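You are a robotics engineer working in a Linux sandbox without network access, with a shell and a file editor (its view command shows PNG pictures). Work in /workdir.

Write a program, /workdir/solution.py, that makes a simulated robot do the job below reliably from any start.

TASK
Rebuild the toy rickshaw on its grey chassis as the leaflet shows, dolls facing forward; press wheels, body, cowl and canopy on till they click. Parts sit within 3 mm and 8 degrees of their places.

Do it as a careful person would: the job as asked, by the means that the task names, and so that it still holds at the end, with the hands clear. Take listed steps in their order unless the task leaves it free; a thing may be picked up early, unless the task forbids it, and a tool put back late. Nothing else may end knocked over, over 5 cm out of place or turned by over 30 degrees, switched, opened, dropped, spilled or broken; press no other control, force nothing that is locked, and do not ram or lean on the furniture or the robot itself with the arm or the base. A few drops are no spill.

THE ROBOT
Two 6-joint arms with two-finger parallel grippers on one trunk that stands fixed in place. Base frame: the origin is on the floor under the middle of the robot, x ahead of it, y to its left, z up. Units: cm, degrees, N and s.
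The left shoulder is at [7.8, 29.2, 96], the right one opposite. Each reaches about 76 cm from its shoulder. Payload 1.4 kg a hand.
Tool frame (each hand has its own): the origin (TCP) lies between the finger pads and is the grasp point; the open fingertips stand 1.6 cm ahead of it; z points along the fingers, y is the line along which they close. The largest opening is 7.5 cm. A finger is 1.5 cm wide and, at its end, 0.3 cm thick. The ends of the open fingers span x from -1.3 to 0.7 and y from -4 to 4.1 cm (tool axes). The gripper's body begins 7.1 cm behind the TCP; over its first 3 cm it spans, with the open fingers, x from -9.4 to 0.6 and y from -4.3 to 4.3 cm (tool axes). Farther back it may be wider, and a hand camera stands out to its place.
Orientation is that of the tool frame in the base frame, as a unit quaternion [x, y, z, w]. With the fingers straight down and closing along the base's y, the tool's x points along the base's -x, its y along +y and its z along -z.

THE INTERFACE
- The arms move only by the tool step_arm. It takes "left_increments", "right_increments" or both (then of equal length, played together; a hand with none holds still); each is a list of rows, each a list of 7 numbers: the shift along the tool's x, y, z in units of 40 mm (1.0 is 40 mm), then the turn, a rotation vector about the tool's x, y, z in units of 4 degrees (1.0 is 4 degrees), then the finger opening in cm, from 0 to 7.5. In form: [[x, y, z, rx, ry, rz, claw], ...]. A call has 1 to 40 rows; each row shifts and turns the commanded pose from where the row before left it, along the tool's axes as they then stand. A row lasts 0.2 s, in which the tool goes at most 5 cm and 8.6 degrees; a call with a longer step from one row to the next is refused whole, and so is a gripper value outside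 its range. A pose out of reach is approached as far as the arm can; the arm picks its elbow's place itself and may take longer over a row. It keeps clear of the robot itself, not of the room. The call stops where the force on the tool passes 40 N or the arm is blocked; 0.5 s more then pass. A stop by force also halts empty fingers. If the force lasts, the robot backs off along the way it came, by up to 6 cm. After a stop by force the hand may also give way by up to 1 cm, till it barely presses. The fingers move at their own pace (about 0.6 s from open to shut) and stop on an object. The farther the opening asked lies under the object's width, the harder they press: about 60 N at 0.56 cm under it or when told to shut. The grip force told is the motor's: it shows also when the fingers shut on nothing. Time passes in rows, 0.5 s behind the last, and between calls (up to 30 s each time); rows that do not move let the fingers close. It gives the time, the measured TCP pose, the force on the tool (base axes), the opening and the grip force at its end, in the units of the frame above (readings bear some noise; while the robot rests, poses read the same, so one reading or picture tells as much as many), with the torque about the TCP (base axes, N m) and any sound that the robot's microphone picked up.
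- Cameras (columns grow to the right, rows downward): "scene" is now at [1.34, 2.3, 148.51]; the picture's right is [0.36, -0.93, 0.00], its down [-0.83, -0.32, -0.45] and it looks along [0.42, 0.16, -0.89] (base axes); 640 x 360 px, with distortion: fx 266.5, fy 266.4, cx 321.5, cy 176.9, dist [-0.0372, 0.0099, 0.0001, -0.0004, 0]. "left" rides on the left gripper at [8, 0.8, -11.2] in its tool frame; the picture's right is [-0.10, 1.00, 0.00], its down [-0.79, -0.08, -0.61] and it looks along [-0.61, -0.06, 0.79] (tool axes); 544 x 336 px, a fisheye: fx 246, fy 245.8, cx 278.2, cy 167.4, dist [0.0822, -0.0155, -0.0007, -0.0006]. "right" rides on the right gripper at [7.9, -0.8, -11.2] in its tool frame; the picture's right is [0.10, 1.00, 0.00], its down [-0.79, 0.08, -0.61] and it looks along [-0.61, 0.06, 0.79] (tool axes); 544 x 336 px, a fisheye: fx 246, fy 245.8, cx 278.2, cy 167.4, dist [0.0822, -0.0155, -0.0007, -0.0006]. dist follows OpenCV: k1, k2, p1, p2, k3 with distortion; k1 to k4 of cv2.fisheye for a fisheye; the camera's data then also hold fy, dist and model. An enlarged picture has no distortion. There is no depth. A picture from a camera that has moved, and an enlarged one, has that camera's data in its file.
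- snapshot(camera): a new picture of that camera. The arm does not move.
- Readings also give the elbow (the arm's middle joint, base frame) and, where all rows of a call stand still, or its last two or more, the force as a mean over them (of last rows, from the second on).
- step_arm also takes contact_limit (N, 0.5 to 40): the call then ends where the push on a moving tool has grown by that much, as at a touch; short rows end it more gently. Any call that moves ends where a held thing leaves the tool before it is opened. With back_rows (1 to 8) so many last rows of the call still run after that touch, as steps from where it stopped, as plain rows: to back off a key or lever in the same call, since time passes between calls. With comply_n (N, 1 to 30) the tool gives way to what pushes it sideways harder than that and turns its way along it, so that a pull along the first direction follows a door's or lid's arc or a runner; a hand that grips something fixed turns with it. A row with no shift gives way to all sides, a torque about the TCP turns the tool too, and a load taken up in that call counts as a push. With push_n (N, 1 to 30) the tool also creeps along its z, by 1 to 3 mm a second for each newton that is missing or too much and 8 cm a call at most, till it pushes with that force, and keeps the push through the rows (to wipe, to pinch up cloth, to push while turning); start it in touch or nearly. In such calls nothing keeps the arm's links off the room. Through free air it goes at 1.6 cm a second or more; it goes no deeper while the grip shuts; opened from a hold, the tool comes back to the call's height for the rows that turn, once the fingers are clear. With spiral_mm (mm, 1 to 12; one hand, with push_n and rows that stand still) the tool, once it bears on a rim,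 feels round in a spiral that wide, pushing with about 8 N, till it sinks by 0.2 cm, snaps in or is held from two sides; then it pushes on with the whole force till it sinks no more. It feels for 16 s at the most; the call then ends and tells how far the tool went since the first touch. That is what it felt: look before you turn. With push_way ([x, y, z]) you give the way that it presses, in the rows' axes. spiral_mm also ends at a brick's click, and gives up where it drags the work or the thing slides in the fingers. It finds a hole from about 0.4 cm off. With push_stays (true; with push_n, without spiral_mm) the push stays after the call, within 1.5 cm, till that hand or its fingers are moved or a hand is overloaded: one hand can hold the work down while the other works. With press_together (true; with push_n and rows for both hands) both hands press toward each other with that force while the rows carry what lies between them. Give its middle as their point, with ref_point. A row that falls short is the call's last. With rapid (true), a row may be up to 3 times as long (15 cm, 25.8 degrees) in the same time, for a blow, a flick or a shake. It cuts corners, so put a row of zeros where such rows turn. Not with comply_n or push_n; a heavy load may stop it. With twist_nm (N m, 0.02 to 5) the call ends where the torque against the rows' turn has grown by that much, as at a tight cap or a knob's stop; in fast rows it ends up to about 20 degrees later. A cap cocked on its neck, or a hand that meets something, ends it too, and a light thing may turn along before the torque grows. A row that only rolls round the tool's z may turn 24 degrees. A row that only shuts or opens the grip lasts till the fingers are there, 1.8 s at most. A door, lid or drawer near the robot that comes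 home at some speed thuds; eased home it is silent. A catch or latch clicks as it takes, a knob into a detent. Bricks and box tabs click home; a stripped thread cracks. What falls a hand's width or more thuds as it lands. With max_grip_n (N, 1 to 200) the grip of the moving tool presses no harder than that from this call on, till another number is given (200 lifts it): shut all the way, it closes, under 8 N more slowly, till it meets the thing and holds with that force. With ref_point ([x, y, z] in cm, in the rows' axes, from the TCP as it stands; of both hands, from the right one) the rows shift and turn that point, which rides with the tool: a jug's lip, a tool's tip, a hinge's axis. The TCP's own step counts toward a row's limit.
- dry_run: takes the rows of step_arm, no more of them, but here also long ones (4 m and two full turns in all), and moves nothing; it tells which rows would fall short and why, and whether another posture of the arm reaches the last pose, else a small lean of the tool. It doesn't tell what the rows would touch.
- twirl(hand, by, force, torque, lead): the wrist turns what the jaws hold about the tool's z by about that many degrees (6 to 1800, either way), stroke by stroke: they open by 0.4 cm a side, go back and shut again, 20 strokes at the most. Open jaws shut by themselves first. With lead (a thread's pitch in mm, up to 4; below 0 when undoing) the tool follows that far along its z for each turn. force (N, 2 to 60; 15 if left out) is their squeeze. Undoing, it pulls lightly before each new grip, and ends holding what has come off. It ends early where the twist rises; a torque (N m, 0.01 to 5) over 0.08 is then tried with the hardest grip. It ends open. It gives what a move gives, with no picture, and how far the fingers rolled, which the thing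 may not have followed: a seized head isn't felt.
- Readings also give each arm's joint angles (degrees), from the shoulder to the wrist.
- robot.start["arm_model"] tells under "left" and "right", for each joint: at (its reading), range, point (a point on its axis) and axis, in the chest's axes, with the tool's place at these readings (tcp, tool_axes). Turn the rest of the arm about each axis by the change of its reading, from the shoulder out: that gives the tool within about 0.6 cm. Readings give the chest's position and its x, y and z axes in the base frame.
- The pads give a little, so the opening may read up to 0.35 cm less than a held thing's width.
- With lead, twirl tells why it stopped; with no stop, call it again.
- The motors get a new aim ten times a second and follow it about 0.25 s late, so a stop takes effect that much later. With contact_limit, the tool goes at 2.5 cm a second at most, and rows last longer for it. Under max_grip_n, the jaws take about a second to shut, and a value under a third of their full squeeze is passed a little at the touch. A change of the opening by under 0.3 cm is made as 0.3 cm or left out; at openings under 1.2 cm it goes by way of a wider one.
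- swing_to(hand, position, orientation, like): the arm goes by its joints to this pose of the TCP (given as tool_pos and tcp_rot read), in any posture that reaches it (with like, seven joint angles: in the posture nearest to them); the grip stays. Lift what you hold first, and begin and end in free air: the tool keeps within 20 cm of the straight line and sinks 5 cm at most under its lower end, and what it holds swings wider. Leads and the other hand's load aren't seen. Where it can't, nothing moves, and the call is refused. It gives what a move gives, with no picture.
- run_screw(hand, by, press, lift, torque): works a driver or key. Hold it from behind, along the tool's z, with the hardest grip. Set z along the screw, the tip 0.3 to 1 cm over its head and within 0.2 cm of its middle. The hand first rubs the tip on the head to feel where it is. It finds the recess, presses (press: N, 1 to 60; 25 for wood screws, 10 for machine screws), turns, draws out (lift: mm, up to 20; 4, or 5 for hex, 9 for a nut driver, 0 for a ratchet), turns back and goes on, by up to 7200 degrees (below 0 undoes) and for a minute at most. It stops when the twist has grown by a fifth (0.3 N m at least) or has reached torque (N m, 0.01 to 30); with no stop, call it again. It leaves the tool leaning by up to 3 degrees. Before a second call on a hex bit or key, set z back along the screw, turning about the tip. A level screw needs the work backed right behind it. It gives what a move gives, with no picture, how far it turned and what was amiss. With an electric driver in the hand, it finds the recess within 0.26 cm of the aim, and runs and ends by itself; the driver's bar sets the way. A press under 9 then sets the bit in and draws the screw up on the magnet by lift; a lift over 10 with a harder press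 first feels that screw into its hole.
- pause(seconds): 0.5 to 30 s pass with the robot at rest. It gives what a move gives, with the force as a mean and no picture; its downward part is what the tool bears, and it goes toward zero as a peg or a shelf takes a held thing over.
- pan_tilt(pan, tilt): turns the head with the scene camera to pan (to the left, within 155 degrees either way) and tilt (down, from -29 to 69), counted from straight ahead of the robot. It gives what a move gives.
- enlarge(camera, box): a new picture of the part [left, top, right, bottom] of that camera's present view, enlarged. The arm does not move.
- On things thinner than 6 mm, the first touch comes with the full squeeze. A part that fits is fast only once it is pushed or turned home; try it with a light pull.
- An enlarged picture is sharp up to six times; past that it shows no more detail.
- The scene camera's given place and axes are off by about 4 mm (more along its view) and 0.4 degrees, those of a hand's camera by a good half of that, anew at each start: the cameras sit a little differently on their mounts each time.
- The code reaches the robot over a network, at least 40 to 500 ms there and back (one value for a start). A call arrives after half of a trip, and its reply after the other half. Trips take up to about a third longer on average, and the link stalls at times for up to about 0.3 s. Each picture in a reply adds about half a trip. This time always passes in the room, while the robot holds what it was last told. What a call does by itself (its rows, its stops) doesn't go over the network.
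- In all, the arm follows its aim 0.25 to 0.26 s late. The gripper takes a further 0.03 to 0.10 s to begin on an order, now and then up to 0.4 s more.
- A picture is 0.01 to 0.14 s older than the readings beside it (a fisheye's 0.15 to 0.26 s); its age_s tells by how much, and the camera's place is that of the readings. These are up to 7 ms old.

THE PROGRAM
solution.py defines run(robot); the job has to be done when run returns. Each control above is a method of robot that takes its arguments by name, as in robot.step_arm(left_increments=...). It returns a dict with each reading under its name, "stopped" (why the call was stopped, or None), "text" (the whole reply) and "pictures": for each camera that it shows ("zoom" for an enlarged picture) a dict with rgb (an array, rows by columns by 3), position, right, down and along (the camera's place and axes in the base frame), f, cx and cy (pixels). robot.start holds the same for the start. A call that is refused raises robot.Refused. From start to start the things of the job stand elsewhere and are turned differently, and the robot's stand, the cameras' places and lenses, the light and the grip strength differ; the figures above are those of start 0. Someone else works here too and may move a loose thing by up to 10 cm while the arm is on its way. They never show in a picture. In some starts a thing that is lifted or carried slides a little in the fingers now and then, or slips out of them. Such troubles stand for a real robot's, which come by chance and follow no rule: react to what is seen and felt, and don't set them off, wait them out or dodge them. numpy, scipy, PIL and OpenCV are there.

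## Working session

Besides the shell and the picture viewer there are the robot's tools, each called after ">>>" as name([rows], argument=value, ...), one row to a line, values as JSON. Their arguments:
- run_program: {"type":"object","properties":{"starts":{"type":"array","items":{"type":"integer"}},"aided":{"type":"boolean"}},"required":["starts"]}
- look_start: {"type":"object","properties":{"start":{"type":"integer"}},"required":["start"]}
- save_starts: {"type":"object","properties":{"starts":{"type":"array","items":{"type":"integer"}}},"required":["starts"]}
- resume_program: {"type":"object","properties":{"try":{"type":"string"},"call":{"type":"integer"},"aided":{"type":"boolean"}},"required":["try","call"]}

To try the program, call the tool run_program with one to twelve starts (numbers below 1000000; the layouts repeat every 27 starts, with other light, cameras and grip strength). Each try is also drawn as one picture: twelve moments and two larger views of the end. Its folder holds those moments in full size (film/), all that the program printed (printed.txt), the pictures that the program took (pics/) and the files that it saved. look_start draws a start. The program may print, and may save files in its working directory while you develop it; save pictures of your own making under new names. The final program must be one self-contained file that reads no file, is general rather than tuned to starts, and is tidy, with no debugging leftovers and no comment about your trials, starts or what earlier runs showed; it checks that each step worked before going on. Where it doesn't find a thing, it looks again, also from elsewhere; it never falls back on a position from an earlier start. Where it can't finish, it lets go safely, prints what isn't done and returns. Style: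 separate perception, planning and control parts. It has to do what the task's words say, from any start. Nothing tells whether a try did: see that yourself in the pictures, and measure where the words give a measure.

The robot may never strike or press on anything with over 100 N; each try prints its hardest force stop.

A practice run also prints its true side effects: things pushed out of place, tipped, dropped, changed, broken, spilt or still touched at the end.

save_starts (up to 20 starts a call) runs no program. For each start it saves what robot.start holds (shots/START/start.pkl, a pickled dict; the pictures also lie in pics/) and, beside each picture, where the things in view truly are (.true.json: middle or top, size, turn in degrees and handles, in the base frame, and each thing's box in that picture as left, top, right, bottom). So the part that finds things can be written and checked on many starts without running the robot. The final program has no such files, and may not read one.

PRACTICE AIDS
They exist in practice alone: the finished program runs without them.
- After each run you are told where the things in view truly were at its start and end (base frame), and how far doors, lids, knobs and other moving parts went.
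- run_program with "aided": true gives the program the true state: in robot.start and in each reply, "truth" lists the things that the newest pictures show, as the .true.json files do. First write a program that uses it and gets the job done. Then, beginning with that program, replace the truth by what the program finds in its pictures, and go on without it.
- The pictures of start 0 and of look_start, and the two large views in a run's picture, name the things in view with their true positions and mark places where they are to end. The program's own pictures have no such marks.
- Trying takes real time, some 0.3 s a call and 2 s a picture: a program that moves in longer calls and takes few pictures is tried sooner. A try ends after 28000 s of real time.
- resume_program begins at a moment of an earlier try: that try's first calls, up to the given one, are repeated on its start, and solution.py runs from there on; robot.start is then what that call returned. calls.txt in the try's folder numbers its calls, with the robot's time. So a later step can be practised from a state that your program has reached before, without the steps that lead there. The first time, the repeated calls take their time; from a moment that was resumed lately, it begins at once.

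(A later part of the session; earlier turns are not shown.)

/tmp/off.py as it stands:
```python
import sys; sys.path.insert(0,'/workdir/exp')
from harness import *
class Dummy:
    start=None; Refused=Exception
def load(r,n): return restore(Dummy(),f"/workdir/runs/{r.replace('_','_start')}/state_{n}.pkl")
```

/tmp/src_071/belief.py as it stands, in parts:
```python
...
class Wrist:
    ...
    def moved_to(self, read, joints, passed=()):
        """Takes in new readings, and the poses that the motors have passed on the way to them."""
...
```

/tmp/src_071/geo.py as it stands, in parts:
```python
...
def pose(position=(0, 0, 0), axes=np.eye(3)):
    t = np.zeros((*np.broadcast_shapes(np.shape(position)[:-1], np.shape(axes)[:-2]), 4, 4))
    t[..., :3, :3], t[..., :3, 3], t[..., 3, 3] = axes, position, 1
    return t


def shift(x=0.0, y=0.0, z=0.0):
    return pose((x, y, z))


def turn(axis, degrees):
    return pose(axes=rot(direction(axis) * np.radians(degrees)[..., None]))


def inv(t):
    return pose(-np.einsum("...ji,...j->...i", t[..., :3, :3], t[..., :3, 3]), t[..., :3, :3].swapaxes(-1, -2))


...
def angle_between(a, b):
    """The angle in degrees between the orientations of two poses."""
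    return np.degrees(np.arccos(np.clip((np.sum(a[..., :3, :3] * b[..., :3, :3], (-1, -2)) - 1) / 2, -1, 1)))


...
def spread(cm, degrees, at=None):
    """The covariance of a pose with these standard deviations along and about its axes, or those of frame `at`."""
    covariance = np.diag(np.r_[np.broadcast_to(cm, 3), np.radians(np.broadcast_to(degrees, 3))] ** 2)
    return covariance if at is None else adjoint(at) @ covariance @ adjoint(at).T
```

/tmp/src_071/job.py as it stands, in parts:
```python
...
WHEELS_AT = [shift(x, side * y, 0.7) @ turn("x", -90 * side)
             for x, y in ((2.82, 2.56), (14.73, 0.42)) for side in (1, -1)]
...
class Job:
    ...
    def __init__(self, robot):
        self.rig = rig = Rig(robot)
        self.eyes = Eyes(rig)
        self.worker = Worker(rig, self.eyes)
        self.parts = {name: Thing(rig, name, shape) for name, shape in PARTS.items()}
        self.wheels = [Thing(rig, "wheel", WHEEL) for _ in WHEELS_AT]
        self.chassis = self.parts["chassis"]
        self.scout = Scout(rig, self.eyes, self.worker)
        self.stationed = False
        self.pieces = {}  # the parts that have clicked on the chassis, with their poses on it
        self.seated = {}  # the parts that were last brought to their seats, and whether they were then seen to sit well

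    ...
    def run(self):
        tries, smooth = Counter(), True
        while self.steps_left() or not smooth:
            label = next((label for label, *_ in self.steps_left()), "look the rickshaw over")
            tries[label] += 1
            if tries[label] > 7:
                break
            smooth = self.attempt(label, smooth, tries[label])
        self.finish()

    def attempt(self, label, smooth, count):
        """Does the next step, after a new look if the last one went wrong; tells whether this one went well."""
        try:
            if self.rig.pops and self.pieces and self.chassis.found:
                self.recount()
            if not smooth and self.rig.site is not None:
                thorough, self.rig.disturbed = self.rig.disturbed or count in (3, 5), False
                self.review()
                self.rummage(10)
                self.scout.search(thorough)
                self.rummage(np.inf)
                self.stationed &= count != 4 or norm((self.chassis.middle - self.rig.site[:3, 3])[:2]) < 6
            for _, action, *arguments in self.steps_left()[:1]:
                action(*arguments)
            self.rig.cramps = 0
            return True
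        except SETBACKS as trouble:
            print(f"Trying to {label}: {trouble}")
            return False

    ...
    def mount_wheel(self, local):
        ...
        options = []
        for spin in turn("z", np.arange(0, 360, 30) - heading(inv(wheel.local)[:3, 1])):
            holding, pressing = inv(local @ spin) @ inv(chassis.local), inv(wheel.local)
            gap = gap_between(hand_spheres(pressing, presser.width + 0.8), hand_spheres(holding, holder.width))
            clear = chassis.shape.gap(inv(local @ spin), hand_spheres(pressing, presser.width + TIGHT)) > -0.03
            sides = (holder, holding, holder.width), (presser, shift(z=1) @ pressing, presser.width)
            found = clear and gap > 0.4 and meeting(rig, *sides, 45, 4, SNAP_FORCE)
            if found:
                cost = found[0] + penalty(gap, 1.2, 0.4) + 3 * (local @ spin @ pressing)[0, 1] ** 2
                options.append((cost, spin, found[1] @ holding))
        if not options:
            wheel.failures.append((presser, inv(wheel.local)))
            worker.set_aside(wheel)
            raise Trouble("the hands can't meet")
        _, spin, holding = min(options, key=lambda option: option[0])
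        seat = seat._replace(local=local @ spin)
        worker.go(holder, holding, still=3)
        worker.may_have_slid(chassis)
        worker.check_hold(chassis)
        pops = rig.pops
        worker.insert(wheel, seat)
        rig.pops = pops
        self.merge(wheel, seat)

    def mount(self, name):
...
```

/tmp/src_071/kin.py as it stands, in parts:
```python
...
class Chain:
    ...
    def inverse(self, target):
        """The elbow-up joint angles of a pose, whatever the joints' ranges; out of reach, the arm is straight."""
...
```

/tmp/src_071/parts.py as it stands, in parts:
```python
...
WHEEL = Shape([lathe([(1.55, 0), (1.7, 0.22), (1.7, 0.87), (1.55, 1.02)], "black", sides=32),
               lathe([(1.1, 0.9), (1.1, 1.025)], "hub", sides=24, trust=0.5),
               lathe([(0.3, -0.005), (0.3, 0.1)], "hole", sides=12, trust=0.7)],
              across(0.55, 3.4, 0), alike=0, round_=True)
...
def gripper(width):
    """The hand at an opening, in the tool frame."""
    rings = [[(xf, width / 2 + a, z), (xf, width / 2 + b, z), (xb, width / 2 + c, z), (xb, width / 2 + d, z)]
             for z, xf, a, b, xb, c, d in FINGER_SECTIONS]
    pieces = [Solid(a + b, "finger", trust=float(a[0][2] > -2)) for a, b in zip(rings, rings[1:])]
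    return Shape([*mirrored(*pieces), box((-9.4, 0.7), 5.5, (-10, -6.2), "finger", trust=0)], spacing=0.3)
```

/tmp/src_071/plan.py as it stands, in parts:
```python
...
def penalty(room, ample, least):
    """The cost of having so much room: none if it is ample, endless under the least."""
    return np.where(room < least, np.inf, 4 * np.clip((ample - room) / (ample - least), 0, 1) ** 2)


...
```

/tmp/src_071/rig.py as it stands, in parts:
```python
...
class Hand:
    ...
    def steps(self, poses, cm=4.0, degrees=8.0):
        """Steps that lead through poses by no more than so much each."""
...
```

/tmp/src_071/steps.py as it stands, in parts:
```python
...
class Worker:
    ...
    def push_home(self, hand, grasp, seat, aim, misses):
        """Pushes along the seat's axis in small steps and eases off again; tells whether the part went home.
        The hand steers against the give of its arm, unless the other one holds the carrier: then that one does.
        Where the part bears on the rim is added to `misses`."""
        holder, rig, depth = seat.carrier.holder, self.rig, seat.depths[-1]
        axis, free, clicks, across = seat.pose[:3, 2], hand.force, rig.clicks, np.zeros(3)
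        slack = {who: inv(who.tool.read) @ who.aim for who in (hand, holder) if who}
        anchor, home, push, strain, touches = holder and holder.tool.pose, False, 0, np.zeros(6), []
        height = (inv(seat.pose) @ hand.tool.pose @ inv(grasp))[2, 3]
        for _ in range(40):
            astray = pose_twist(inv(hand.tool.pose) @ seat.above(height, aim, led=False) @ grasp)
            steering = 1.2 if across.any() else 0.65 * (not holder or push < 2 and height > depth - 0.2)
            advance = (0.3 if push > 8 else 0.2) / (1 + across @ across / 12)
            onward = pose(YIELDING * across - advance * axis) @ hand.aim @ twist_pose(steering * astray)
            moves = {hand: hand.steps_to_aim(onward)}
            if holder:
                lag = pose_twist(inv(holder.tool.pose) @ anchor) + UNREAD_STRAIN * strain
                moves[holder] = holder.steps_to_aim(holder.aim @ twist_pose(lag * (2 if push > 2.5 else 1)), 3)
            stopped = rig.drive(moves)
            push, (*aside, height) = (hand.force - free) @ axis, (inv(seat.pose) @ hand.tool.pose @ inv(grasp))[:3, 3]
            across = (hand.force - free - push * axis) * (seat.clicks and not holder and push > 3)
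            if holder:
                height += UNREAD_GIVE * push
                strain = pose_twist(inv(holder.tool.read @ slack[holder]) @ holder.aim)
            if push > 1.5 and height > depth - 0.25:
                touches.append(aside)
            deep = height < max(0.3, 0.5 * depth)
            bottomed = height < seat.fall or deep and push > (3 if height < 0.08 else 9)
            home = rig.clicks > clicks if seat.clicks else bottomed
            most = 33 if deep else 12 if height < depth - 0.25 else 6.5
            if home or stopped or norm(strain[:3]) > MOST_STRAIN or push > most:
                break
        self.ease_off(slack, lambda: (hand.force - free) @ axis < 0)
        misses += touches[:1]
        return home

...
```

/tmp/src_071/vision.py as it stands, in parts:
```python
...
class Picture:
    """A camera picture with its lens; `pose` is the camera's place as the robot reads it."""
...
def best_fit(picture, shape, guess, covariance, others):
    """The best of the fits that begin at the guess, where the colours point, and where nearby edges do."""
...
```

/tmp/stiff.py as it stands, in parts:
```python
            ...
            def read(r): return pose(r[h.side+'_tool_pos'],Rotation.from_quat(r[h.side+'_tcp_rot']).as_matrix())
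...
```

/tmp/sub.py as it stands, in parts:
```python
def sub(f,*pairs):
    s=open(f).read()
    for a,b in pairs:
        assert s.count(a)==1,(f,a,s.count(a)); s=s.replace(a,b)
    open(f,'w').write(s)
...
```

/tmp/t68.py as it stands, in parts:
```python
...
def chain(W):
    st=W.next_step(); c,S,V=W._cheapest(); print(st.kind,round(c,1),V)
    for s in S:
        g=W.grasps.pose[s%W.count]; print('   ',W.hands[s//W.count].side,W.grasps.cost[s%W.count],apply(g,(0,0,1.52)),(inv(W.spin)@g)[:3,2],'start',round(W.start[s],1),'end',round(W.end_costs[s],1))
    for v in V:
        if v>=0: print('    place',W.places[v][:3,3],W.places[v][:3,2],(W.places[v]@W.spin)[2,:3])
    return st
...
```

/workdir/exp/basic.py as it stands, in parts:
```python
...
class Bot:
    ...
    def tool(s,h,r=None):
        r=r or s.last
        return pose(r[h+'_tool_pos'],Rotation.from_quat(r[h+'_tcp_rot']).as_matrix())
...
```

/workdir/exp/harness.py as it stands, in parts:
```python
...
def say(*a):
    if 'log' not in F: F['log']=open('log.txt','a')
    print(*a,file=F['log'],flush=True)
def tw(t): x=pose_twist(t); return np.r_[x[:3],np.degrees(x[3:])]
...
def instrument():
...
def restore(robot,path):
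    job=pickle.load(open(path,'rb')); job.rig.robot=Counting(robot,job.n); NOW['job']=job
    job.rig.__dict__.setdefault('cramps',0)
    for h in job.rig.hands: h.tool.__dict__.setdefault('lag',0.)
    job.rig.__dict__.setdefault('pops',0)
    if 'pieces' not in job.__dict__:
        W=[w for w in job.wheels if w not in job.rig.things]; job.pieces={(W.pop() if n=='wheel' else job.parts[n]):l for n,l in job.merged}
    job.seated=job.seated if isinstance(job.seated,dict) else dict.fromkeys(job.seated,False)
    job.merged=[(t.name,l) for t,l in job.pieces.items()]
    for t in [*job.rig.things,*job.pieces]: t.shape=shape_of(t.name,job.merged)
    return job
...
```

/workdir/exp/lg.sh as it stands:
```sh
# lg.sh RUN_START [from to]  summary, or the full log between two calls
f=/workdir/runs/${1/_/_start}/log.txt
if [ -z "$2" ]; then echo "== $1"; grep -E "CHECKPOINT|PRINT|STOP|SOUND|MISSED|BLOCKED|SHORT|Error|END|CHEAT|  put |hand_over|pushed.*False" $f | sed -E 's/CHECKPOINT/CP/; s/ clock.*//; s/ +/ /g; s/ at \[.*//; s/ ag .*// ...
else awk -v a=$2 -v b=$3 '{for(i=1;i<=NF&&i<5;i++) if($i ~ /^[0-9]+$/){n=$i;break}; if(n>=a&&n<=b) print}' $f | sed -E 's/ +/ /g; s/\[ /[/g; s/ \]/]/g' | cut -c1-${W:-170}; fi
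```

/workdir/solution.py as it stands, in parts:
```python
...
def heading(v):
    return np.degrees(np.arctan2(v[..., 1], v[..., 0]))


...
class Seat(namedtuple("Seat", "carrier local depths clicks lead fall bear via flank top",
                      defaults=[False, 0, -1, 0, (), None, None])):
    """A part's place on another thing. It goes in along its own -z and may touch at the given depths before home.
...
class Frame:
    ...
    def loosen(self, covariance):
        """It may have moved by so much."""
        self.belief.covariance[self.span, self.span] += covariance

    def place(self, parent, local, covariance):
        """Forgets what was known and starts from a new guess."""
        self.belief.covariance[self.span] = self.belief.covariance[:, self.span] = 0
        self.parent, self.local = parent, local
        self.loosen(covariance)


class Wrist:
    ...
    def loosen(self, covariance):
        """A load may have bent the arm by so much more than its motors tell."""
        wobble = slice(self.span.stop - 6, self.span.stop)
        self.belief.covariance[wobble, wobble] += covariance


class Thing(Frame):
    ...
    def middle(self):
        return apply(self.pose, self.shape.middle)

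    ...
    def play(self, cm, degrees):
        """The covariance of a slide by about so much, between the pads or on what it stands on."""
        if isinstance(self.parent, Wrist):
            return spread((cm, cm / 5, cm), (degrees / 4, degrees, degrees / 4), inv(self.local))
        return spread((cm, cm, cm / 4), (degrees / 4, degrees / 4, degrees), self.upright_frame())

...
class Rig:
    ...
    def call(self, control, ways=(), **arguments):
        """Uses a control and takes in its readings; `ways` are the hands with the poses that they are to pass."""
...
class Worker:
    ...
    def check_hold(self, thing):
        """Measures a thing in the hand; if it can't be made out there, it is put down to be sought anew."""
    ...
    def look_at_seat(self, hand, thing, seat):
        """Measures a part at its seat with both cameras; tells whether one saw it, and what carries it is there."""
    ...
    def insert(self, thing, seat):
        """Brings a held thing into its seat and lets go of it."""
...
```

```bash
cd /workdir && cat src/eyes.py; cat src/belief.py; grep -n "^def \|^class \|    def " src/vision.py; cat runs/071_start17/pics/108_zoom.json
```

```text
import numpy as np
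from geo import *
from rig import *
from plan import *


class Eyes:
    """Measures things in the hands' pictures and tells the belief."""

    def __init__(self, rig):
        self.rig = rig

    def others(self, hand, thing):
        view = inv(hand.camera.pose)
        return [(other.shape, view @ other.pose) for other in self.rig.scenery if other is not thing]

    def fit(self, picture, hand, thing, extra=0, start=None, move=np.eye(4)):
        lever = adjoint(inv(move))
        doubt = lever @ self.rig.belief.doubt(hand.camera, thing) @ lever.T + FIT_NOISE + extra
        problem = picture, thing.shape, inv(hand.camera.pose) @ thing.pose @ move, doubt, self.others(hand, thing)
        return best_fit(*problem) if start is None else Fit(*problem, start, 0.06)

    def take_in(self, picture, hand, thing):
        """Fits a thing where it is believed to be; one that is free to shift, also a little beside that.
        Tells whether it was seen there; None if it should be hidden."""
        fit = first = self.fit(picture, hand, thing)
        if fit.extent < 1.5:
            return None
        free = isinstance(thing, Thing) and not isinstance(thing.parent, Thing)
        leeway, least = (0.25, 4), 0.55
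        for wider in ((0.25, 4), (0.9, 12)) if free else ():
            if fit.agreement < 0.85:
                second = self.fit(picture, hand, thing, self.shifts(hand, thing, *wider)[2])
                if second.extent > 0.7 * first.extent and second.agreement > fit.agreement + 0.1 + 0.7 / second.extent:
                    fit, leeway, least = second, wider, 0.68
        if fit.agreement < least or fit.extent < 1.5:
            return False
        if free and (fit is not first or fit.surprise > 3.5):
            fit = self.allow_for(fit, hand, thing, leeway)
        self.rig.belief.absorb(hand.camera, thing, fit)
        return True

    @staticmethod
    def shifts(hand, thing, cm, degrees):
        """The covariances of a slide of the thing and of a sway of the hand, and what both do to the view."""
        slide, sway = thing.play(cm, degrees), spread(cm / 3, degrees / 6) * (thing.holder is not hand)
        lever = adjoint(inv(thing.pose) @ hand.tool.pose)
        return slide, sway, slide + lever @ sway @ lever.T

    def allow_for(self, fit, hand, thing, leeway):
        """Loosens the belief just enough to explain a fit, and fits anew from there."""
        slide, sway, both = self.shifts(hand, thing, *leeway)
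        doubt = self.rig.belief.doubt(hand.camera, thing) + FIT_NOISE
        shares = 0.5 ** np.arange(7, 0, -1)
        share = next((s for s in shares if fit.twist @ np.linalg.solve(doubt + s * both, fit.twist) < 8), 1)
        thing.loosen(share * slide)
        hand.tool.loosen(share * sway)
        return self.fit(fit.picture, hand, thing, start=fit.pose)

    def verify(self, views, thing, play):
        """Tests in pictures of both hands whether a thing has kept its place, or lies clearly better within some play.
        Tells whether it was seen; None if too little of it shows."""
        near = [self.fit(picture, hand, thing) for hand, picture in views]
        weights = [fit.extent * (fit.extent > 1.5) for fit in near]
        if sum(weights) < 4:
            return None
        stays = np.average([fit.agreement for fit in near], weights=weights)
        if stays < 0.85:
            wide = [self.fit(picture, hand, thing, play) for hand, picture in views]
            agreements = [fit.agreement * (fit.extent > 0.7 * weight) for fit, weight in zip(wide, weights)]
            if np.average(agreements, weights=weights) > max(stays + 0.12, 0.62):
                thing.loosen(play)
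            elif stays < 0.5:
                return False
        for index in np.argsort(weights)[::-1]:
            self.take_in(views[index][1], views[index][0], thing)
        return True

    def rate(self, picture, hand, shape, t):
        """How much of the outline of a shape at a pose a picture shows, and how much it should."""
        outline = Outline(picture, shape, inv(hand.camera.pose) @ t, self.others(hand, None))
        return outline.weight.sum() * np.array([outline.search(4).agreement(), 1]) if len(outline) > 5 else np.zeros(2)

    def find_moved(self, views, thing, moves, play):
        """Seeks a thing that has made one of some moves, within some play; tells whether it was found."""
        trials = [[self.fit(picture, hand, thing, play, move=move) for hand, picture in views] for move in moves]
        extents, agreements = np.transpose([[(fit.extent, fit.agreement) for fit in fits] for fits in trials])
        extents, agreed = extents.sum(0) + 0.1, (extents * agreements).sum(0)
        best = np.argmax((agreed - len(views)) / extents)
        if agreed[best] < 0.68 * extents[best] or extents[best] < 3 * len(views):
            return False
        thing.reframe(moves[best])
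        thing.loosen(play)
        for (hand, _), fit in zip(views, trials[best]):
            self.rig.belief.absorb(hand.camera, thing, fit)
        return True

    def find_swung(self, picture, thing):
        """Seeks a held thing that has swung about the line between the pads; tells whether it was found."""
        pivot = inv(thing.local) @ shift(z=1)
        swings = pivot @ turn("y", np.arange(-90, 91, 10)) @ inv(pivot)
        return self.find_moved([(thing.holder, picture)], thing, swings, thing.play(0.3, 6))

    def measure(self, hand, things, point=None, radius=None):
        """Takes an enlarged picture about the first thing, or a point, and tells which things were seen in it."""
        point = things[0].middle if point is None else point
        picture = hand.picture(point, radius or things[0].shape.reach + 1.5)
        return [self.take_in(picture, hand, thing) for thing in things]

    def know_fingers(self, hand):
        """Finds how the camera sits on the hand."""
        return self.measure(hand, [hand.tool], apply(hand.tool.pose, (0, 0, -0.5)), 6.5)[0]
import numpy as np
from geo import *
from vision import *


class Belief:
    """One Gaussian over the errors of the arms, the cameras and the things: an extended Kalman filter."""

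    def __init__(self):
        self.nodes, self.covariance = [], np.zeros((0, 0))

    def enrol(self, node, covariance):
        start, size = len(self.covariance), len(covariance)
        self.covariance = np.pad(self.covariance, (0, size))
        self.covariance[start:, start:] = covariance
        self.nodes.append(node)
        return slice(start, start + size)

    def slope(self, a, b):
        """How the pose of `b` as seen from `a` (None: the room) changes with the errors, in the axes of `b`."""
        return b.slope() if a is None else b.slope() - adjoint(inv(b.pose) @ a.pose) @ a.slope()

    def doubt(self, a, b):
        slope = self.slope(a, b)
        return slope @ self.covariance @ slope.T

    def _correct(self, a, b, at, target, noise, information):
        """Moves frame `at` on `b` toward `target` in `a`, as far as the covariances and `noise` let it."""
        total = np.zeros(len(self.covariance))
        for _ in range(3):
            slope = adjoint(inv(at)) @ self.slope(a, b)
            shared = self.covariance @ slope.T
            prior = slope @ shared + noise
            miss = pose_twist(inv(b.pose @ at) @ (target if a is None else a.pose @ target))
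            step = shared @ np.linalg.solve(prior, miss + slope @ total) - total
            for node in self.nodes:
                node.nudge(step[node.span])
            total += step
        weight = (np.linalg.inv(prior) if information is None
                  else np.linalg.solve(np.eye(6) + information @ prior, information))
        self.covariance -= shared @ weight @ shared.T
        self.covariance = (self.covariance + self.covariance.T) / 2

    def tell(self, a, b, expected, cm, degrees, at=np.eye(4)):
        """Takes in that frame `at` on `b` lies at `expected` in `a`, within these spreads."""
        self._correct(a, b, at, expected, spread(cm, degrees), None)

    def surprise(self, a, b, expected, cm, degrees, at=np.eye(4)):
        """By how many standard deviations such a tale differs from the belief."""
        lever, miss = adjoint(inv(at)), pose_twist(inv(b.pose @ at) @ a.pose @ expected)
        return np.sqrt(miss @ np.linalg.solve(lever @ self.doubt(a, b) @ lever.T + spread(cm, degrees), miss))

    def absorb(self, camera, thing, fit):
        sight = inv(fit.pose)[:3, 3]
        depth = np.r_[unit(sight), 0, 0, 0] * 0.02 * max(norm(sight) - 24, 0)
        self._correct(camera, thing, np.eye(4), fit.pose, FIT_NOISE + np.outer(depth, depth), fit.information)


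FIT_NOISE = spread(0.012, 0.2)


class Frame:
    """A pose that is fixed to a parent (None: the room) and known only within some spread."""

    def __init__(self, belief, parent, local, cm, degrees):
        self.belief, self.parent, self.local = belief, parent, local
        self.span = belief.enrol(self, spread(cm, degrees))

    @property
    def pose(self):
        return self.local if self.parent is None else self.parent.pose @ self.local

    def slope(self):
        slope = np.zeros((6, len(self.belief.covariance)))
        if self.parent is not None:
            slope = adjoint(inv(self.local)) @ self.parent.slope()
        slope[:, self.span] += np.eye(6)
        return slope

    def nudge(self, step):
        self.local = self.local @ twist_pose(step)

    def _restate(self, slope):
        change = np.eye(len(self.belief.covariance))
        change[self.span] = slope
        self.belief.covariance = change @ self.belief.covariance @ change.T

    def attach(self, parent):
        """From now on it moves with `parent`."""
        self._restate(self.belief.slope(parent, self))
        self.parent, self.local = parent, self.pose if parent is None else inv(parent.pose) @ self.pose

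    def reframe(self, t):
        """It has turned out to lie at `t` of where it was thought."""
        self._restate(adjoint(inv(t)) @ np.eye(len(self.belief.covariance))[self.span])
        self.local = self.local @ t

    def loosen(self, covariance):
        """It may have moved by so much."""
        self.belief.covariance[self.span, self.span] += covariance

    def place(self, parent, local, covariance):
        """Forgets what was known and starts from a new guess."""
        self.belief.covariance[self.span] = self.belief.covariance[:, self.span] = 0
        self.parent, self.local = parent, local
        self.loosen(covariance)


class Wrist:
    """The true pose of a tool. It differs from the read one by each joint's offset, its give under the arm's weight
    and its play, by the first joint's backlash, and by a wobble. Play and wobble are forgotten as the arm moves on."""

    OFFSET, GIVE, PLAY = [1.5, 1.5, 1.5, 2, 2, 3], [0, 0.1, 0.1, 0.4, 0.4, 0.4], [0.05, 0.03, 0.03, 0.06, 0.1, 0.1]
    VARIANCE = np.r_[np.radians([*OFFSET, *GIVE, *PLAY]) ** 2, np.diag(spread(0.2, 0.5))]
    BACKLASH = 0.12

    def __init__(self, belief, chain, read, joints):
        self.belief, self.chain, self.read, self.joints = belief, chain, read, joints
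        self.errors, self.lag = np.zeros(24), 0.0
        self.span = belief.enrol(self, np.diag(self.VARIANCE))
        self.nudge(0)

    def _true_joints(self, joints, errors, lag):
        give = errors[6:12] * self.chain.weight_torques(joints)
        return joints + np.degrees(errors[:6] + give + errors[12:18]) + lag * np.eye(6)[0]

    def _error(self, joints, errors, lag):
        true = self.chain.pose(self._true_joints(joints, errors, lag))
        return inv(self.chain.pose(joints)) @ true @ twist_pose(errors[18:])

    def nudge(self, step):
        self.errors = self.errors + step
        self.true_joints = self._true_joints(self.joints, self.errors, self.lag)
        self.pose = self.read @ self._error(self.joints, self.errors, self.lag)

    def slope(self):
        tool, points, axes = self.chain.forward(self.true_joints)
        turns = np.hstack([np.cross(axes, tool[:3, 3] - points) @ tool[:3, :3], axes @ tool[:3, :3]]).T
        slope = np.zeros((6, len(self.belief.covariance)))
        slope[:, self.span] = np.hstack([turns, turns * self.chain.weight_torques(self.joints), turns, np.eye(6)])
        return slope

    def _kept(self, read, joints):
        """The shares of the errors that are left after a move to these readings."""
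        way = np.linalg.norm(read[:3, 3] - self.read[:3, 3]) / 30 + angle_between(read, self.read) / 60
        play = np.exp(-np.abs(joints - self.joints) / 0.25 - min(0.3, 10 * way))
        return np.r_[np.ones(12), play, np.full(6, np.exp(-(way / 0.7) ** 2 - 0.03 * way - 0.0003))]

    def as_read(self, goal):
        """What the motors will read when the tool truly stands at `goal`."""
        now, then = self.chain.inverse(np.array([self.pose, goal]))
        lag = np.clip(self.lag - 4 * (then - now)[0], -self.BACKLASH, self.BACKLASH)
        left = self.errors * self._kept(goal @ inv(self.pose) @ self.read, self.joints + then - now)
        return goal @ inv(self._error(2 * then - self._true_joints(then, left, lag), left, lag))

    def moved_to(self, read, joints, passed=()):
        """Takes in new readings, and the poses that the motors have passed on the way to them."""
        swings = self.chain.inverse(np.array([self.read, *passed, read]))[:, 0]
        behind = swings - swings[-1]
        last = np.r_[behind[0], behind[np.abs(behind) > 3 * self.BACKLASH]][-1]
        kept, covariance = self._kept(read, joints), self.belief.covariance
        self.read, self.joints, self.lag = read, joints, np.clip(self.lag + last, -self.BACKLASH, self.BACKLASH)
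        covariance[self.span] *= kept[:, None]
        covariance[:, self.span] *= kept
        covariance[self.span, self.span] += np.diag((1 - kept ** 2) * self.VARIANCE)
        self.nudge(self.errors * (kept - 1))

    def loosen(self, covariance):
        """A load may have bent the arm by so much more than its motors tell."""
        wobble = slice(self.span.stop - 6, self.span.stop)
        self.belief.covariance[wobble, wobble] += covariance
9:def tones(rgb):
15:class Picture:
18:    def __init__(self, data):
27:    def _bend(self, angle):
30:    def pixels(self, points):
38:    def rays(self, pixels):
48:    def blurred(self, pixels):
54:    def inside(self, pixels, margin=2):
57:    def sample(self, pixels, image=None):
63:def first_hits(placed, rays):
76:class Outline:
79:    def __init__(self, picture, shape, t, others=(), most=420):
121:    def __len__(self):
124:    def doubt(self, covariance):
128:    def search(self, span):
150:    def offsets(self, t):
155:    def match(self, offsets, slack):
162:    def likeness(self, poses, slack):
174:    def agreement(self, t=None):
185:def scan(outline, shape, guess, covariance, count):
199:def alignments(outline, covariance):
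224:class Fit:
227:    def __init__(self, picture, shape, guess, covariance, others, start, slack):
233:    def _settle(self, slack):
258:    def twist(self):
262:    def surprise(self):
267:    def merit(self):
271:def best_fit(picture, shape, guess, covariance, others):
279:    def best():
{"position": [41.67, -3.33, 114.25], "right": [-0.3751, -0.804, -0.4615], "down": [-0.9095, 0.2226, 0.3511], "along": [-0.1795, 0.5515, -0.8147], "f": 1041.7, "cx": 939.4, "cy": 556.5, "age_s": 0.164}
```

```bash
cd /workdir && cat > /tmp/p3.py <<'E'
exec(open('/tmp/off.py').read())
import glob,json,cv2
job=load('073_17',177); rig=job.rig; L,R_=rig.hands; ch=job.chassis
run='/workdir/runs/071_start17'
C=[l.split() for l in open(run+'/calls.txt')]; calls=[int(l[0]) for l in C if l[3] in('enlarge','snapshot')]
fs=sorted((f for f in glob.glob(f'{run}/pics/*.png') if '/000_' not in f),key=lambda f:int(f.split('/')[-1].split('_')[0]))
F=dict(zip(calls[::-1],fs[::-1]))
def pic(n):
    d=json.load(open(F[n][:-3]+'json')); d['rgb']=cv2.imread(F[n])[...,::-1].copy(); return Picture(d)
cR=inv(R_.camera.pose)@ch.pose
wL=inv(L.camera.local)@shift(-0.27,0,1.52+0.25)@turn('y',180)
S=WHEELS_AT[1]
def o(t): return np.r_[t[:3,3],np.degrees(t[:2,2])].round(2)
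f=best_fit(pic(189),ch.shape,cR,spread(.4,5,pose(ch.shape.middle)),[(gripper(4.9),inv(R_.camera.local))]); cR=f.pose; print(f.agreement)
for n in map(int,sys.argv[1:]):
    a,b=pic(n),pic(n+1); tL,tR=a.pose@inv(L.mount),b.pose@inv(R_.mount)
    qL,qR=L.chain.inverse(tL),R_.chain.inverse(tR)
    L.tool.moved_to(tL,qL); R_.tool.moved_to(tR,qR)
    RL=inv(R_.camera.pose)@L.camera.pose
    gL,gR=gripper(3.27),gripper(4.9)
    f1=best_fit(b,ch.shape,cR,spread(.2,2,pose(ch.shape.middle)),[(gR,inv(R_.camera.local))]); cR=f1.pose
    f2=best_fit(a,WHEEL,wL,spread(.2,5),[(gL,inv(L.camera.local))]); wL=f2.pose
    f3=best_fit(b,WHEEL,RL@wL,spread(.5,4),[(gR,inv(R_.camera.local)),(gL,RL@inv(L.camera.local)),(ch.shape,cR)])
    RL2=pose((f3.pose-RL@wL)[:3,3])@RL
    f3=best_fit(b,WHEEL,f3.pose,spread(.3,4),[(gR,inv(R_.camera.local)),(gL,RL2@inv(L.camera.local)),(ch.shape,cR)])
    f4=best_fit(a,ch.shape,inv(RL2)@cR,spread(.3,2,S),[(gL,inv(L.camera.local)),(gR,inv(RL2)@inv(R_.camera.local)),(WHEEL,wL)])
    print(n,'kin',o(inv(cR@S)@RL@wL),'R',o(inv(cR@S)@f3.pose),'L',o(inv(f4.pose@S)@wL),*[f'{f.agreement:.2f}' for f in (f1,f2,f3,f4)],'w in hand',o(L.camera.local@wL),'c',tw(inv(R_.camera.local@cR)@ch.local)[[0,2,4]])
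print(qL,qR)
E
time timeout 500 python /tmp/p3.py 195 218 222 241 263 282 295 315 543 1193 1198
```

```text
0.797463562683794
195 kin [ 0.18 -0.15  0.91  1.16 -0.93] R [-0.13  0.09  1.08 -1.    0.01] L [-0.03  0.    1.08  0.78 -0.4 ] 0.91 0.94 0.81 0.91 w in hand [ 0.11 -0.01  1.89  2.22  0.98] c [-0.08 -0.17 -0.21]
218 kin [ 0.3  -0.1   0.84  0.66 -1.8 ] R [ 0.09  0.11  1.04 -1.09 -0.27] L [ 0.23  0.02  1.04  0.48 -1.12] 0.90 0.92 0.82 0.89 w in hand [ 0.13 -0.02  1.86  2.    1.34] c [-0.07 -0.16 -0.11]
222 kin [ 0.13 -0.18  0.77  0.6  -1.26] R [-0.17  0.15  0.86 -1.02  0.17] L [-0.02  0.06  0.9   0.18 -0.72] 0.90 0.93 0.82 0.91 w in hand [ 0.14 -0.01  1.84  1.68  1.36] c [-0.07 -0.16 -0.11]
241 kin [ 0.09 -0.27  0.99  0.5  -1.57] R [-0.17  0.15  1.15 -1.04  0.2 ] L [-0.03  0.05  1.18 -0.06 -0.92] 0.90 0.94 0.84 0.88 w in hand [ 0.15 -0.01  1.84  1.68  1.47] c [-0.08 -0.03  1.21]
263 kin [-0.06 -0.2   0.92  0.35 -1.25] R [-0.14  0.16  1.15 -1.12  0.65] L [ 0.03  0.03  1.2   0.07 -0.39] 0.92 0.94 0.86 0.91 w in hand [ 0.15 -0.01  1.83  1.87  1.17] c [-0.09  0.    1.45]
282 kin [-0.03 -0.32  0.9   0.56 -0.9 ] R [-0.19 -0.02  1.07 -0.88  0.4 ] L [-0.04 -0.12  1.1   0.3  -0.14] 0.91 0.93 0.82 0.89 w in hand [ 0.15 -0.01  1.82  1.99  1.05] c [-0.09  0.02  1.61]
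295 kin [-0.06 -0.24  1.07  0.65 -1.09] R [-0.18  0.11  1.24 -0.69  0.49] L [-0.05 -0.    1.27  0.35 -0.27] 0.92 0.95 0.84 0.89 w in hand [ 0.15 -0.01  1.82  2.13  0.93] c [-0.09  0.02  1.61]
315 kin [-0.   -0.2   0.93  0.68 -1.05] R [-0.17  0.05  1.12 -0.99  0.07] L [-0.05 -0.04  1.16  0.42 -0.25] 0.91 0.94 0.77 0.90 w in hand [ 0.15 -0.01  1.82  2.37  0.86] c [-0.09  0.03  1.66]
543 kin [ 0.11  0.02  0.84  0.27 -1.45] R [-0.06  0.16  1.06 -1.18  0.23] L [ 0.11  0.06  1.1   0.08 -0.68] 0.91 0.92 0.83 0.87 w in hand [ 0.14 -0.02  1.82  2.94  1.43] c [-0.09  0.06  1.94]
1193 kin [-0.1  -0.3   1.11  0.21 -0.75] R [-0.23 -0.01  1.23 -0.86  0.53] L [-0.11 -0.1   1.31 -0.04 -0.08] 0.91 0.93 0.81 0.90 w in hand [ 0.12 -0.01  1.79  5.28  1.17] c [-0.11  0.34  4.28]
1198 kin [ 0.03 -0.29  0.72  0.6  -0.57] R [-0.16  0.05  0.85 -1.14  0.24] L [ 0.01 -0.09  0.93  0.51  0.17] 0.92 0.91 0.80 0.81 w in hand [ 0.12 -0.    1.79  5.76  0.69] c [-0.12  0.35  4.31]
[  2.66  36.73  86.53  59.81  59.17 -51.81] [ 64.76  56.84  97.07 -39.72 101.58 -99.78]
real	0m8.800s
user	0m8.291s
sys	0m0.310s
```

```bash
cd /workdir && cat > /tmp/x17.py <<'E'
import sys; sys.path.insert(0,'/workdir/exp')
from harness import *
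def run(robot):
    import cv2; cv2.setNumThreads(1)
    instrument(); NOW['cap']=177+75
    job=restore(robot,'/workdir/runs/073_start17/state_177.pkl'); rig=job.rig; L,R_=rig.hands; ch=job.chassis
    rig.call('pause',seconds=0.5)
    for h in rig.hands: h.aim=h.tool.read; h.claw=0; h.gripped=h.width
    w=min([w for w in job.wheels if w in rig.things],key=lambda w:w.middle[1])
    w.place(L.tool,shift(0.14,0,1.84)@turn('y',180),spread(.1,2)); ch.loosen(ch.play(.2,2))
    local=WHEELS_AT[1]; spin=heading((inv(ch.pose@local)@w.pose)[:3,0])
    seat=Seat(ch,local@turn('z',spin),(0.8,),True,0)
    try:
        job.worker.check_hold(ch); job.worker.look_at_seat(L,w,seat)
        job.worker.insert(w,seat)
    except Enough: pass
    except Exception: say(traceback.format_exc())
E
cp /tmp/x17.py solution.py
```

```text
(no output)
```

>>> resume_program(try="071_start17", call=196, aided=true)

```text
start 17: the program ran to its end; ended at 410 s after 75 calls; force stops 0; side effects: auto chassis is still touched; auto wheel is still touched; picture: runs/074_start17/film.png
truly, at the start (base frame, cm): rickshaw chassis middle [54.7, 16.6, 75.0], turned -149.0 degrees; rear bench middle [53.2, 44.2, 76.4], turned -92.0 degrees; passenger doll middle [52.9, 36.2, 76.4], turned -92.0 degrees; driver seat middle [41.9, 2.8, 76.0], turned -86.0 degrees; driver doll middle [47.5, -12.6, 76.4], turned 120.0 degrees; handlebar middle [38.9, -13.2, 74.9], turned 122.0 degrees; toy suitcase middle [43.0, -8.4, 75.2], turned -170.0 degrees; rickshaw wheel middle [43.6, 56.1, 74.9], turned -92.0 degrees; rickshaw wheel middle [43.4, 49.1, 74.9], turned -92.0 degrees; rickshaw wheel middle [43.1, 42.1, 74.9], turned -92.0 degrees; rickshaw wheel middle [42.9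, 35.1, 74.9], turned -92.0 degrees; rear body middle [53.6, 53.8, 76.0], turned -92.0 degrees; front cowl middle [52.2, 2.2, 75.7], turned -86.0 degrees; rickshaw canopy middle [42.5, -24.7, 77.5], turned -105.0 degrees; white parts tray middle [47.8, -8.0, 74.8], turned -86.0 degrees; cream parts tray middle [49.0, 45.4, 74.7], turned -92.0 degrees
truly, at the end (base frame, cm): rickshaw chassis middle [40.4, 22.6, 78.5], turned 128.0 degrees; rear bench middle [53.2, 44.2, 76.4], turned -92.0 degrees; passenger doll middle [52.9, 36.2, 76.4], turned -92.0 degrees; driver seat middle [41.9, 2.8, 76.0], turned -86.0 degrees; driver doll middle [47.5, -12.6, 76.4], turned 120.0 degrees; handlebar middle [38.9, -13.2, 74.9], turned 122.0 degrees; toy suitcase middle [43.0, -8.4, 75.2], turned -170.0 degrees; rickshaw wheel middle [43.6, 56.1, 74.9], turned -92.0 degrees; rickshaw wheel middle [43.4, 49.1, 74.9], turned -92.0 degrees; rickshaw wheel middle [43.6, 21.0, 83.0], turned 126.0 degrees; rickshaw wheel middle [43.1, 17.6, 77.7], turned -177.0 degrees; rear body middle [53.6, 53.8, 76.0], turned -92.0 degrees; front cowl middle [52.2, 2.2, 75.7], turned -86.0 degrees; rickshaw canopy middle [42.5, -24.7, 77.5], turned -105.0 degrees; cream parts tray middle [49.0, 45.4, 74.7], turned -92.0 degrees; white parts tray middle [47.8, -8.0, 74.8], turned -86.0 degrees
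```

```bash
cd /workdir; cp /tmp/built_071.py solution.py; ls runs | tail -2; W=130 bash exp/lg.sh 074_17 100 290 | grep -v " see .* ag 0.[6-9]\|proof\|LOOK\| lost\|trace\|get_free\|make_way" | head -150
```

```text
073_start21
074_start17
 PAUSE 178
 push 191 wheel off [-0.12 -0.07 0.83 -0.09 0.1 0.22]
 192 [-0.11 0.01 0.81 0.08 0.06 0.15] F [-1.15 -1.02 -0.28]
 193 [-0.07 0.1 0.67 0.14 -0.08 0.14] F [-0.78 0.52 0.02]
 194 [0.07 0.02 0.55 -0.04 0.22 -0.45] F [-0.12 0.77 0.85]
 195 [0.01 0. 0.29 -0.02 0.13 -0.23] F [-1.59 -1.23 0.23]
 196 [0.02 0.02 0.12 0.12 0.19 -0.36] F [-0.29 0.52 0.84]
 197 [0.05 0.02 0.1 -0.08 -0.05 -0.16] F [-0.01 -0.09 1.88]
 198 [0.09 0.06 0. -0.13 -0.14 -0.17] F [0.22 0.21 2.48]
 199 [0.13 0.08 -0.14 0.06 -0.63 -0.5] F [0.4 -0.23 3.64]
 200 [0.12 0.05 -0.18 0.48 -0.72 -0.47] F [1.05 0.14 8.01]
 201 [0.08 0.04 -0.32 0.79 -0.46 -0.3] F [2.24 0.67 11.95]
 202 [0.08 0.05 -0.32 0.54 -0.62 0.14] F [2.4 0.18 16.16]
 203 [0.19 0.07 0.07 0.9 -0.52 0.04] F [-0.59 -0.23 0.33]
 pushed 203 False
 push 210 wheel off [0.04 -0.01 0.96 -0.27 -0.03 0.12]
 211 [0.02 0.07 0.76 -0.27 -0.04 0.11] F [-0.53 -1.43 -0.43]
 212 [0.02 -0. 0.46 0.45 -0.25 0.34] F [-1.14 -1.14 -0.36]
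 213 [0.01 -0.04 0.34 0.45 -0.26 0.34] F [-0.42 -0.92 -0.16]
 214 [0.04 0.02 0.16 0.59 -0.25 0.27] F [-0.59 -0.44 1.79]
 215 [0.11 0.05 0.03 0.51 -0.38 0.38] F [0.3 -0.09 3.98]
 216 [0.14 0.08 0. 0.69 -0.73 -0.08] F [0.4 -1.18 6.34]
 217 [0.18 0.04 -0.1 0.91 -0.82 -0.08] F [0.75 0.12 8.48]
 218 [0.22 0.03 -0.14 1.28 -1.07 0.18] F [2.58 0.22 13.81]
 219 [0.27 0.05 -0.01 1.68 -1.98 -0.02] F [-0.1 -1.39 2.54]
 pushed 219 False
 push 226 wheel off [0.01 0.01 0.95 0.19 0.3 -0.37]
 227 [0.03 -0.05 0.66 -0.05 -0.28 -0.21] F [0.87 0.24 -1.27]
 228 [0. 0. 0.47 -0.33 -0.07 0.16] F [-0.95 -1.84 -0.67]
 229 [0.02 -0.04 0.31 -0.36 0.09 0.14] F [0.66 -0.18 -0.28]
 230 [0.03 -0.06 0.15 -0.22 -0.08 0.25] F [0.66 -0.81 1.36]
 231 [0.06 -0.05 0.08 0.17 -0.64 0.26] F [1.27 -0.62 3.76]
 232 [0.07 -0.05 0.04 0.06 -0.74 -0.07] F [1.22 -0.46 6.21]
 233 [-0.01 -0.05 -0.04 0.08 -0.95 0.32] F [3.17 1.09 9.48]
 234 [0.02 -0.01 -0.22 -0.06 -0.72 0.96] F [3.01 -0.35 13.45]
 235 [0.01 -0.04 0.09 0.49 -1.95 1.15] F [1.34 -0.01 3.98]
 pushed 235 False
 push 241 wheel off [0.03 0.02 0.91 -0.31 0.2 0.01]
 242 [0. 0.05 0.78 -0.16 0.11 -0.31] F [-0.69 0.19 0.41]
 243 [0.06 0.03 0.63 0.11 -0.09 -0.13] F [-0.45 0.07 -0.11]
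 244 [0.05 -0.02 0.39 0.07 -0.25 -0.14] F [0.09 -0.17 -0.11]
 245 [0.12 -0.04 0.21 0.07 -0.25 -0.13] F [-0.84 -1.58 0.93]
 246 [0.06 -0.01 0.08 0.39 -0.49 -0.16] F [0.16 -0.83 2.42]
 247 [0.1 -0.09 0.04 0.33 -0.69 0.02] F [0.58 -1.31 3.2]
 248 [0.08 -0.07 -0.04 0.33 -0.6 0.1] F [1.57 -0.89 5.75]
 249 [0.16 0. -0.14 0.59 -1.01 -0.17] F [1.69 -1.18 8.64]
 250 [0.24 0.04 -0.22 0.47 -1.11 -0.38] F [2.54 -2.13 11.97]
 251 [0.11 -0.02 -0.27 1. -0.73 0.3] F [2.6 -1.74 16.87]
 252 [0.09 0.04 0.09 1.61 -1.19 0.53] F [0.59 -1.06 3.77]
 pushed 252 False
```

```bash
cd /workdir && cat > /tmp/e.py <<'E'
exec(open('/tmp/sub.py').read())
sub('src/steps.py',
("        height = (inv(seat.pose) @ hand.tool.pose @ inv(grasp))[2, 3]\n","        deepest = height = (inv(seat.pose) @ hand.tool.pose @ inv(grasp))[2, 3]\n"),
("""            if push > 1.5 and height > depth - 0.25:
                touches.append(aside)
            deep = height < max(0.3, 0.5 * depth)
""","""            deepest = min(deepest, height)
            entered, deep = deepest < depth - 0.25, deepest < max(0.3, 0.5 * depth)
            if push > 1.5 and not entered:
                touches.append(aside)
"""),
("most = 33 if deep else 12 if height < depth - 0.25 else 6.5","most = 33 if deep else 12 if entered else 6.5"))
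sub('src/job.py',
("""        self.stationed = False
""","""        self.stationed = False
        self.meetings = []  # the poses in which a hand has so far tried to press on the present wheel
"""),
("if tries[label] > 7:","if tries[label] > 10:"),
("count in (3, 5)","count in (3, 5, 8)"),
("""                cost = found[0] + penalty(gap, 1.2, 0.4) + 3 * (local @ spin @ pressing)[0, 1] ** 2
                options.append((cost, spin, found[1] @ holding))
""","""                cost = found[0] + penalty(gap, 1.2, 0.4) + 3 * (local @ spin @ pressing)[0, 1] ** 2
                cost += 3 * sum(angle_between(found[1] @ pressing, tried) < 20 for tried in self.meetings)
                options.append((cost, spin, found[1] @ holding, found[1] @ pressing))
"""),
("""        _, spin, holding = min(options, key=lambda option: option[0])
""","""        _, spin, holding, pressing = min(options, key=lambda option: option[0])
"""),
("""        pops = rig.pops
        worker.insert(wheel, seat)
        rig.pops = pops
""","""        pops = rig.pops
        self.meetings.append(pressing)
        worker.insert(wheel, seat)
        rig.pops, self.meetings = pops, []
"""))
sub('exp/harness.py',("    job.rig.__dict__.setdefault('pops',0)\n","    job.rig.__dict__.setdefault('pops',0); job.__dict__.setdefault('meetings',[])\n"))
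E
python /tmp/e.py; W=200 bash exp/lg.sh 073_21 0 290 | grep -v " see \|proof\|get_free\|make_way\|PAUSE" | head -70
```

```text
CHECKPOINT look_around call 0 clock 0.0 cpu 1
 view 3 left True [44.07 31.32 118.66]
 LOOK 4 left [47. 29. 75.] cpu 1
 trace leaflet 0.05 0.04 0.04 0.03
 trace tray 0.34 0.16 0.10 0.08
 FOUND 4 tray [64.41 44.58 75.01] z [0.02 -0.02 1.]
 FOUND 5 chassis [52.74 21. 74.42] z [0.01 -0.01 1.]
 FOUND 12 bench [69.04 42.49 75.83] z [0. -0.01 1.]
 FOUND 13 wheel [58.71 40.65 75.04] z [-0.04 -0.02 1.]
 FOUND 14 wheel [59.9 54.58 74.84] z [-0.03 -0.03 1.]
 FOUND 15 wheel [59.06 47.44 74.72] z [-0.03 -0.03 1.]
 FOUND 16 wheel [57.69 33.4 74.8] z [-0.03 0. 1.]
 FOUND 17 passenger [68.02 34.07 75.64] z [0.04 0.02 1.]
 lost body cowl seat handlebar driver canopy suitcase leaflet tray block level 74.0
 view 24 left True [34.74 42.53 104.61]
 LOOK 25 left [74. 53. 75.] cpu 29
 trace leaflet 0.00 0.00 0.00 0.00
 trace tray 0.24 0.07 0.06 0.00
 FOUND 32 body [69.88 52.7 75.43] z [0. 0. 1.]
 lost cowl seat handlebar driver canopy suitcase leaflet tray block level 73.78
 view 40 right True [43.13 -28.95 118.51]
 LOOK 41 right [47. -29. 74.78] cpu 49
 trace leaflet 0.07 0.04 0.03 0.03
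 trace tray 0.15 0.14 0.12 0.07
 FOUND 43 suitcase [56.06 -20.5 75.86] z [-0.01 -0. 1.]
 trace tray 0.15 0.12 0.11 0.09
 lost cowl seat handlebar driver canopy leaflet tray block level 73.93
 view 47 right True [35.92 -14.9 114.89]
 LOOK 48 right [50. -3. 74.93] cpu 63
 trace leaflet 0.44 0.12 0.11 0.10
 FOUND 48 leaflet [90.22 -15.03 86.56] z [0.02 -0. 1.]
 trace tray 0.18 0.10 0.10 0.08
 FOUND 49 canopy [68.23 -17.27 77.18] z [0.01 -0.03 1.]
 FOUND 50 cowl [68.53 -1.85 75.31] z [-0. -0.02 1.]
 FOUND 51 seat [58.1 -0.46 75.85] z [0.01 -0.01 1.]
 FOUND 52 driver [67.32 -8.39 76.01] z [0. -0.02 1.]
 trace tray 0.19 0.10 0.09 0.03
 lost handlebar tray block level 73.92
 view 59 left True [38.01 33.9 104.18]
 LOOK 60 left [73. 54. 74.92] cpu 91
 trace leaflet 0.00 0.00 0.00 0.00
 trace tray 0.21 0.15 0.14 0.14
 FOUND 65 wheel [58.43 41.37 74.98] z [0.09 0.02 -1.]
 trace tray 0.20 0.17 0.13 0.00
 lost handlebar tray block level 73.87
 view 73 left True [34. 43.36 104.22]
 LOOK 74 left [73. 54. 74.87] cpu 114
 trace leaflet 0.01 0.00 0.00 0.00
 trace tray 0.30 0.14 0.12 0.09
 lost handlebar tray block level 73.78
 view 91 left True [36.02 42.51 118.5]
 LOOK 92 left [39. 45. 74.78] cpu 135
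 trace leaflet 0.08 0.06 0.05 0.05
 trace tray 0.22 0.14 0.11 0.03
 FOUND 95 wheel [58.53 40.61 74.61] z [-0.04 0.01 1.]
 trace tray 0.22 0.14 0.09 0.03
 lost handlebar tray block level 73.59
 view 102 right True [36.35 -46.93 118.53]
 LOOK 103 right [40. -47. 74.59] cpu 153
 trace leaflet 0.11 0.11 0.10 0.10
 trace tray 0.02 0.02 0.00 0.00
 trace tray 0.05 0.02 0.02 0.00
 lost handlebar tray block level 73.58
 view 109 left True [33.9 43.61 104.07]
 LOOK 110 left [73. 54. 74.58] cpu 166
 trace leaflet 0.00 0.00 0.00 0.00
 trace tray 0.28 0.09 0.08 0.06
 lost handlebar tray block level 73.59
 view 127 left True [38.05 33.81 104.04]
 LOOK 128 left [73. 54. 74.59] cpu 188
```

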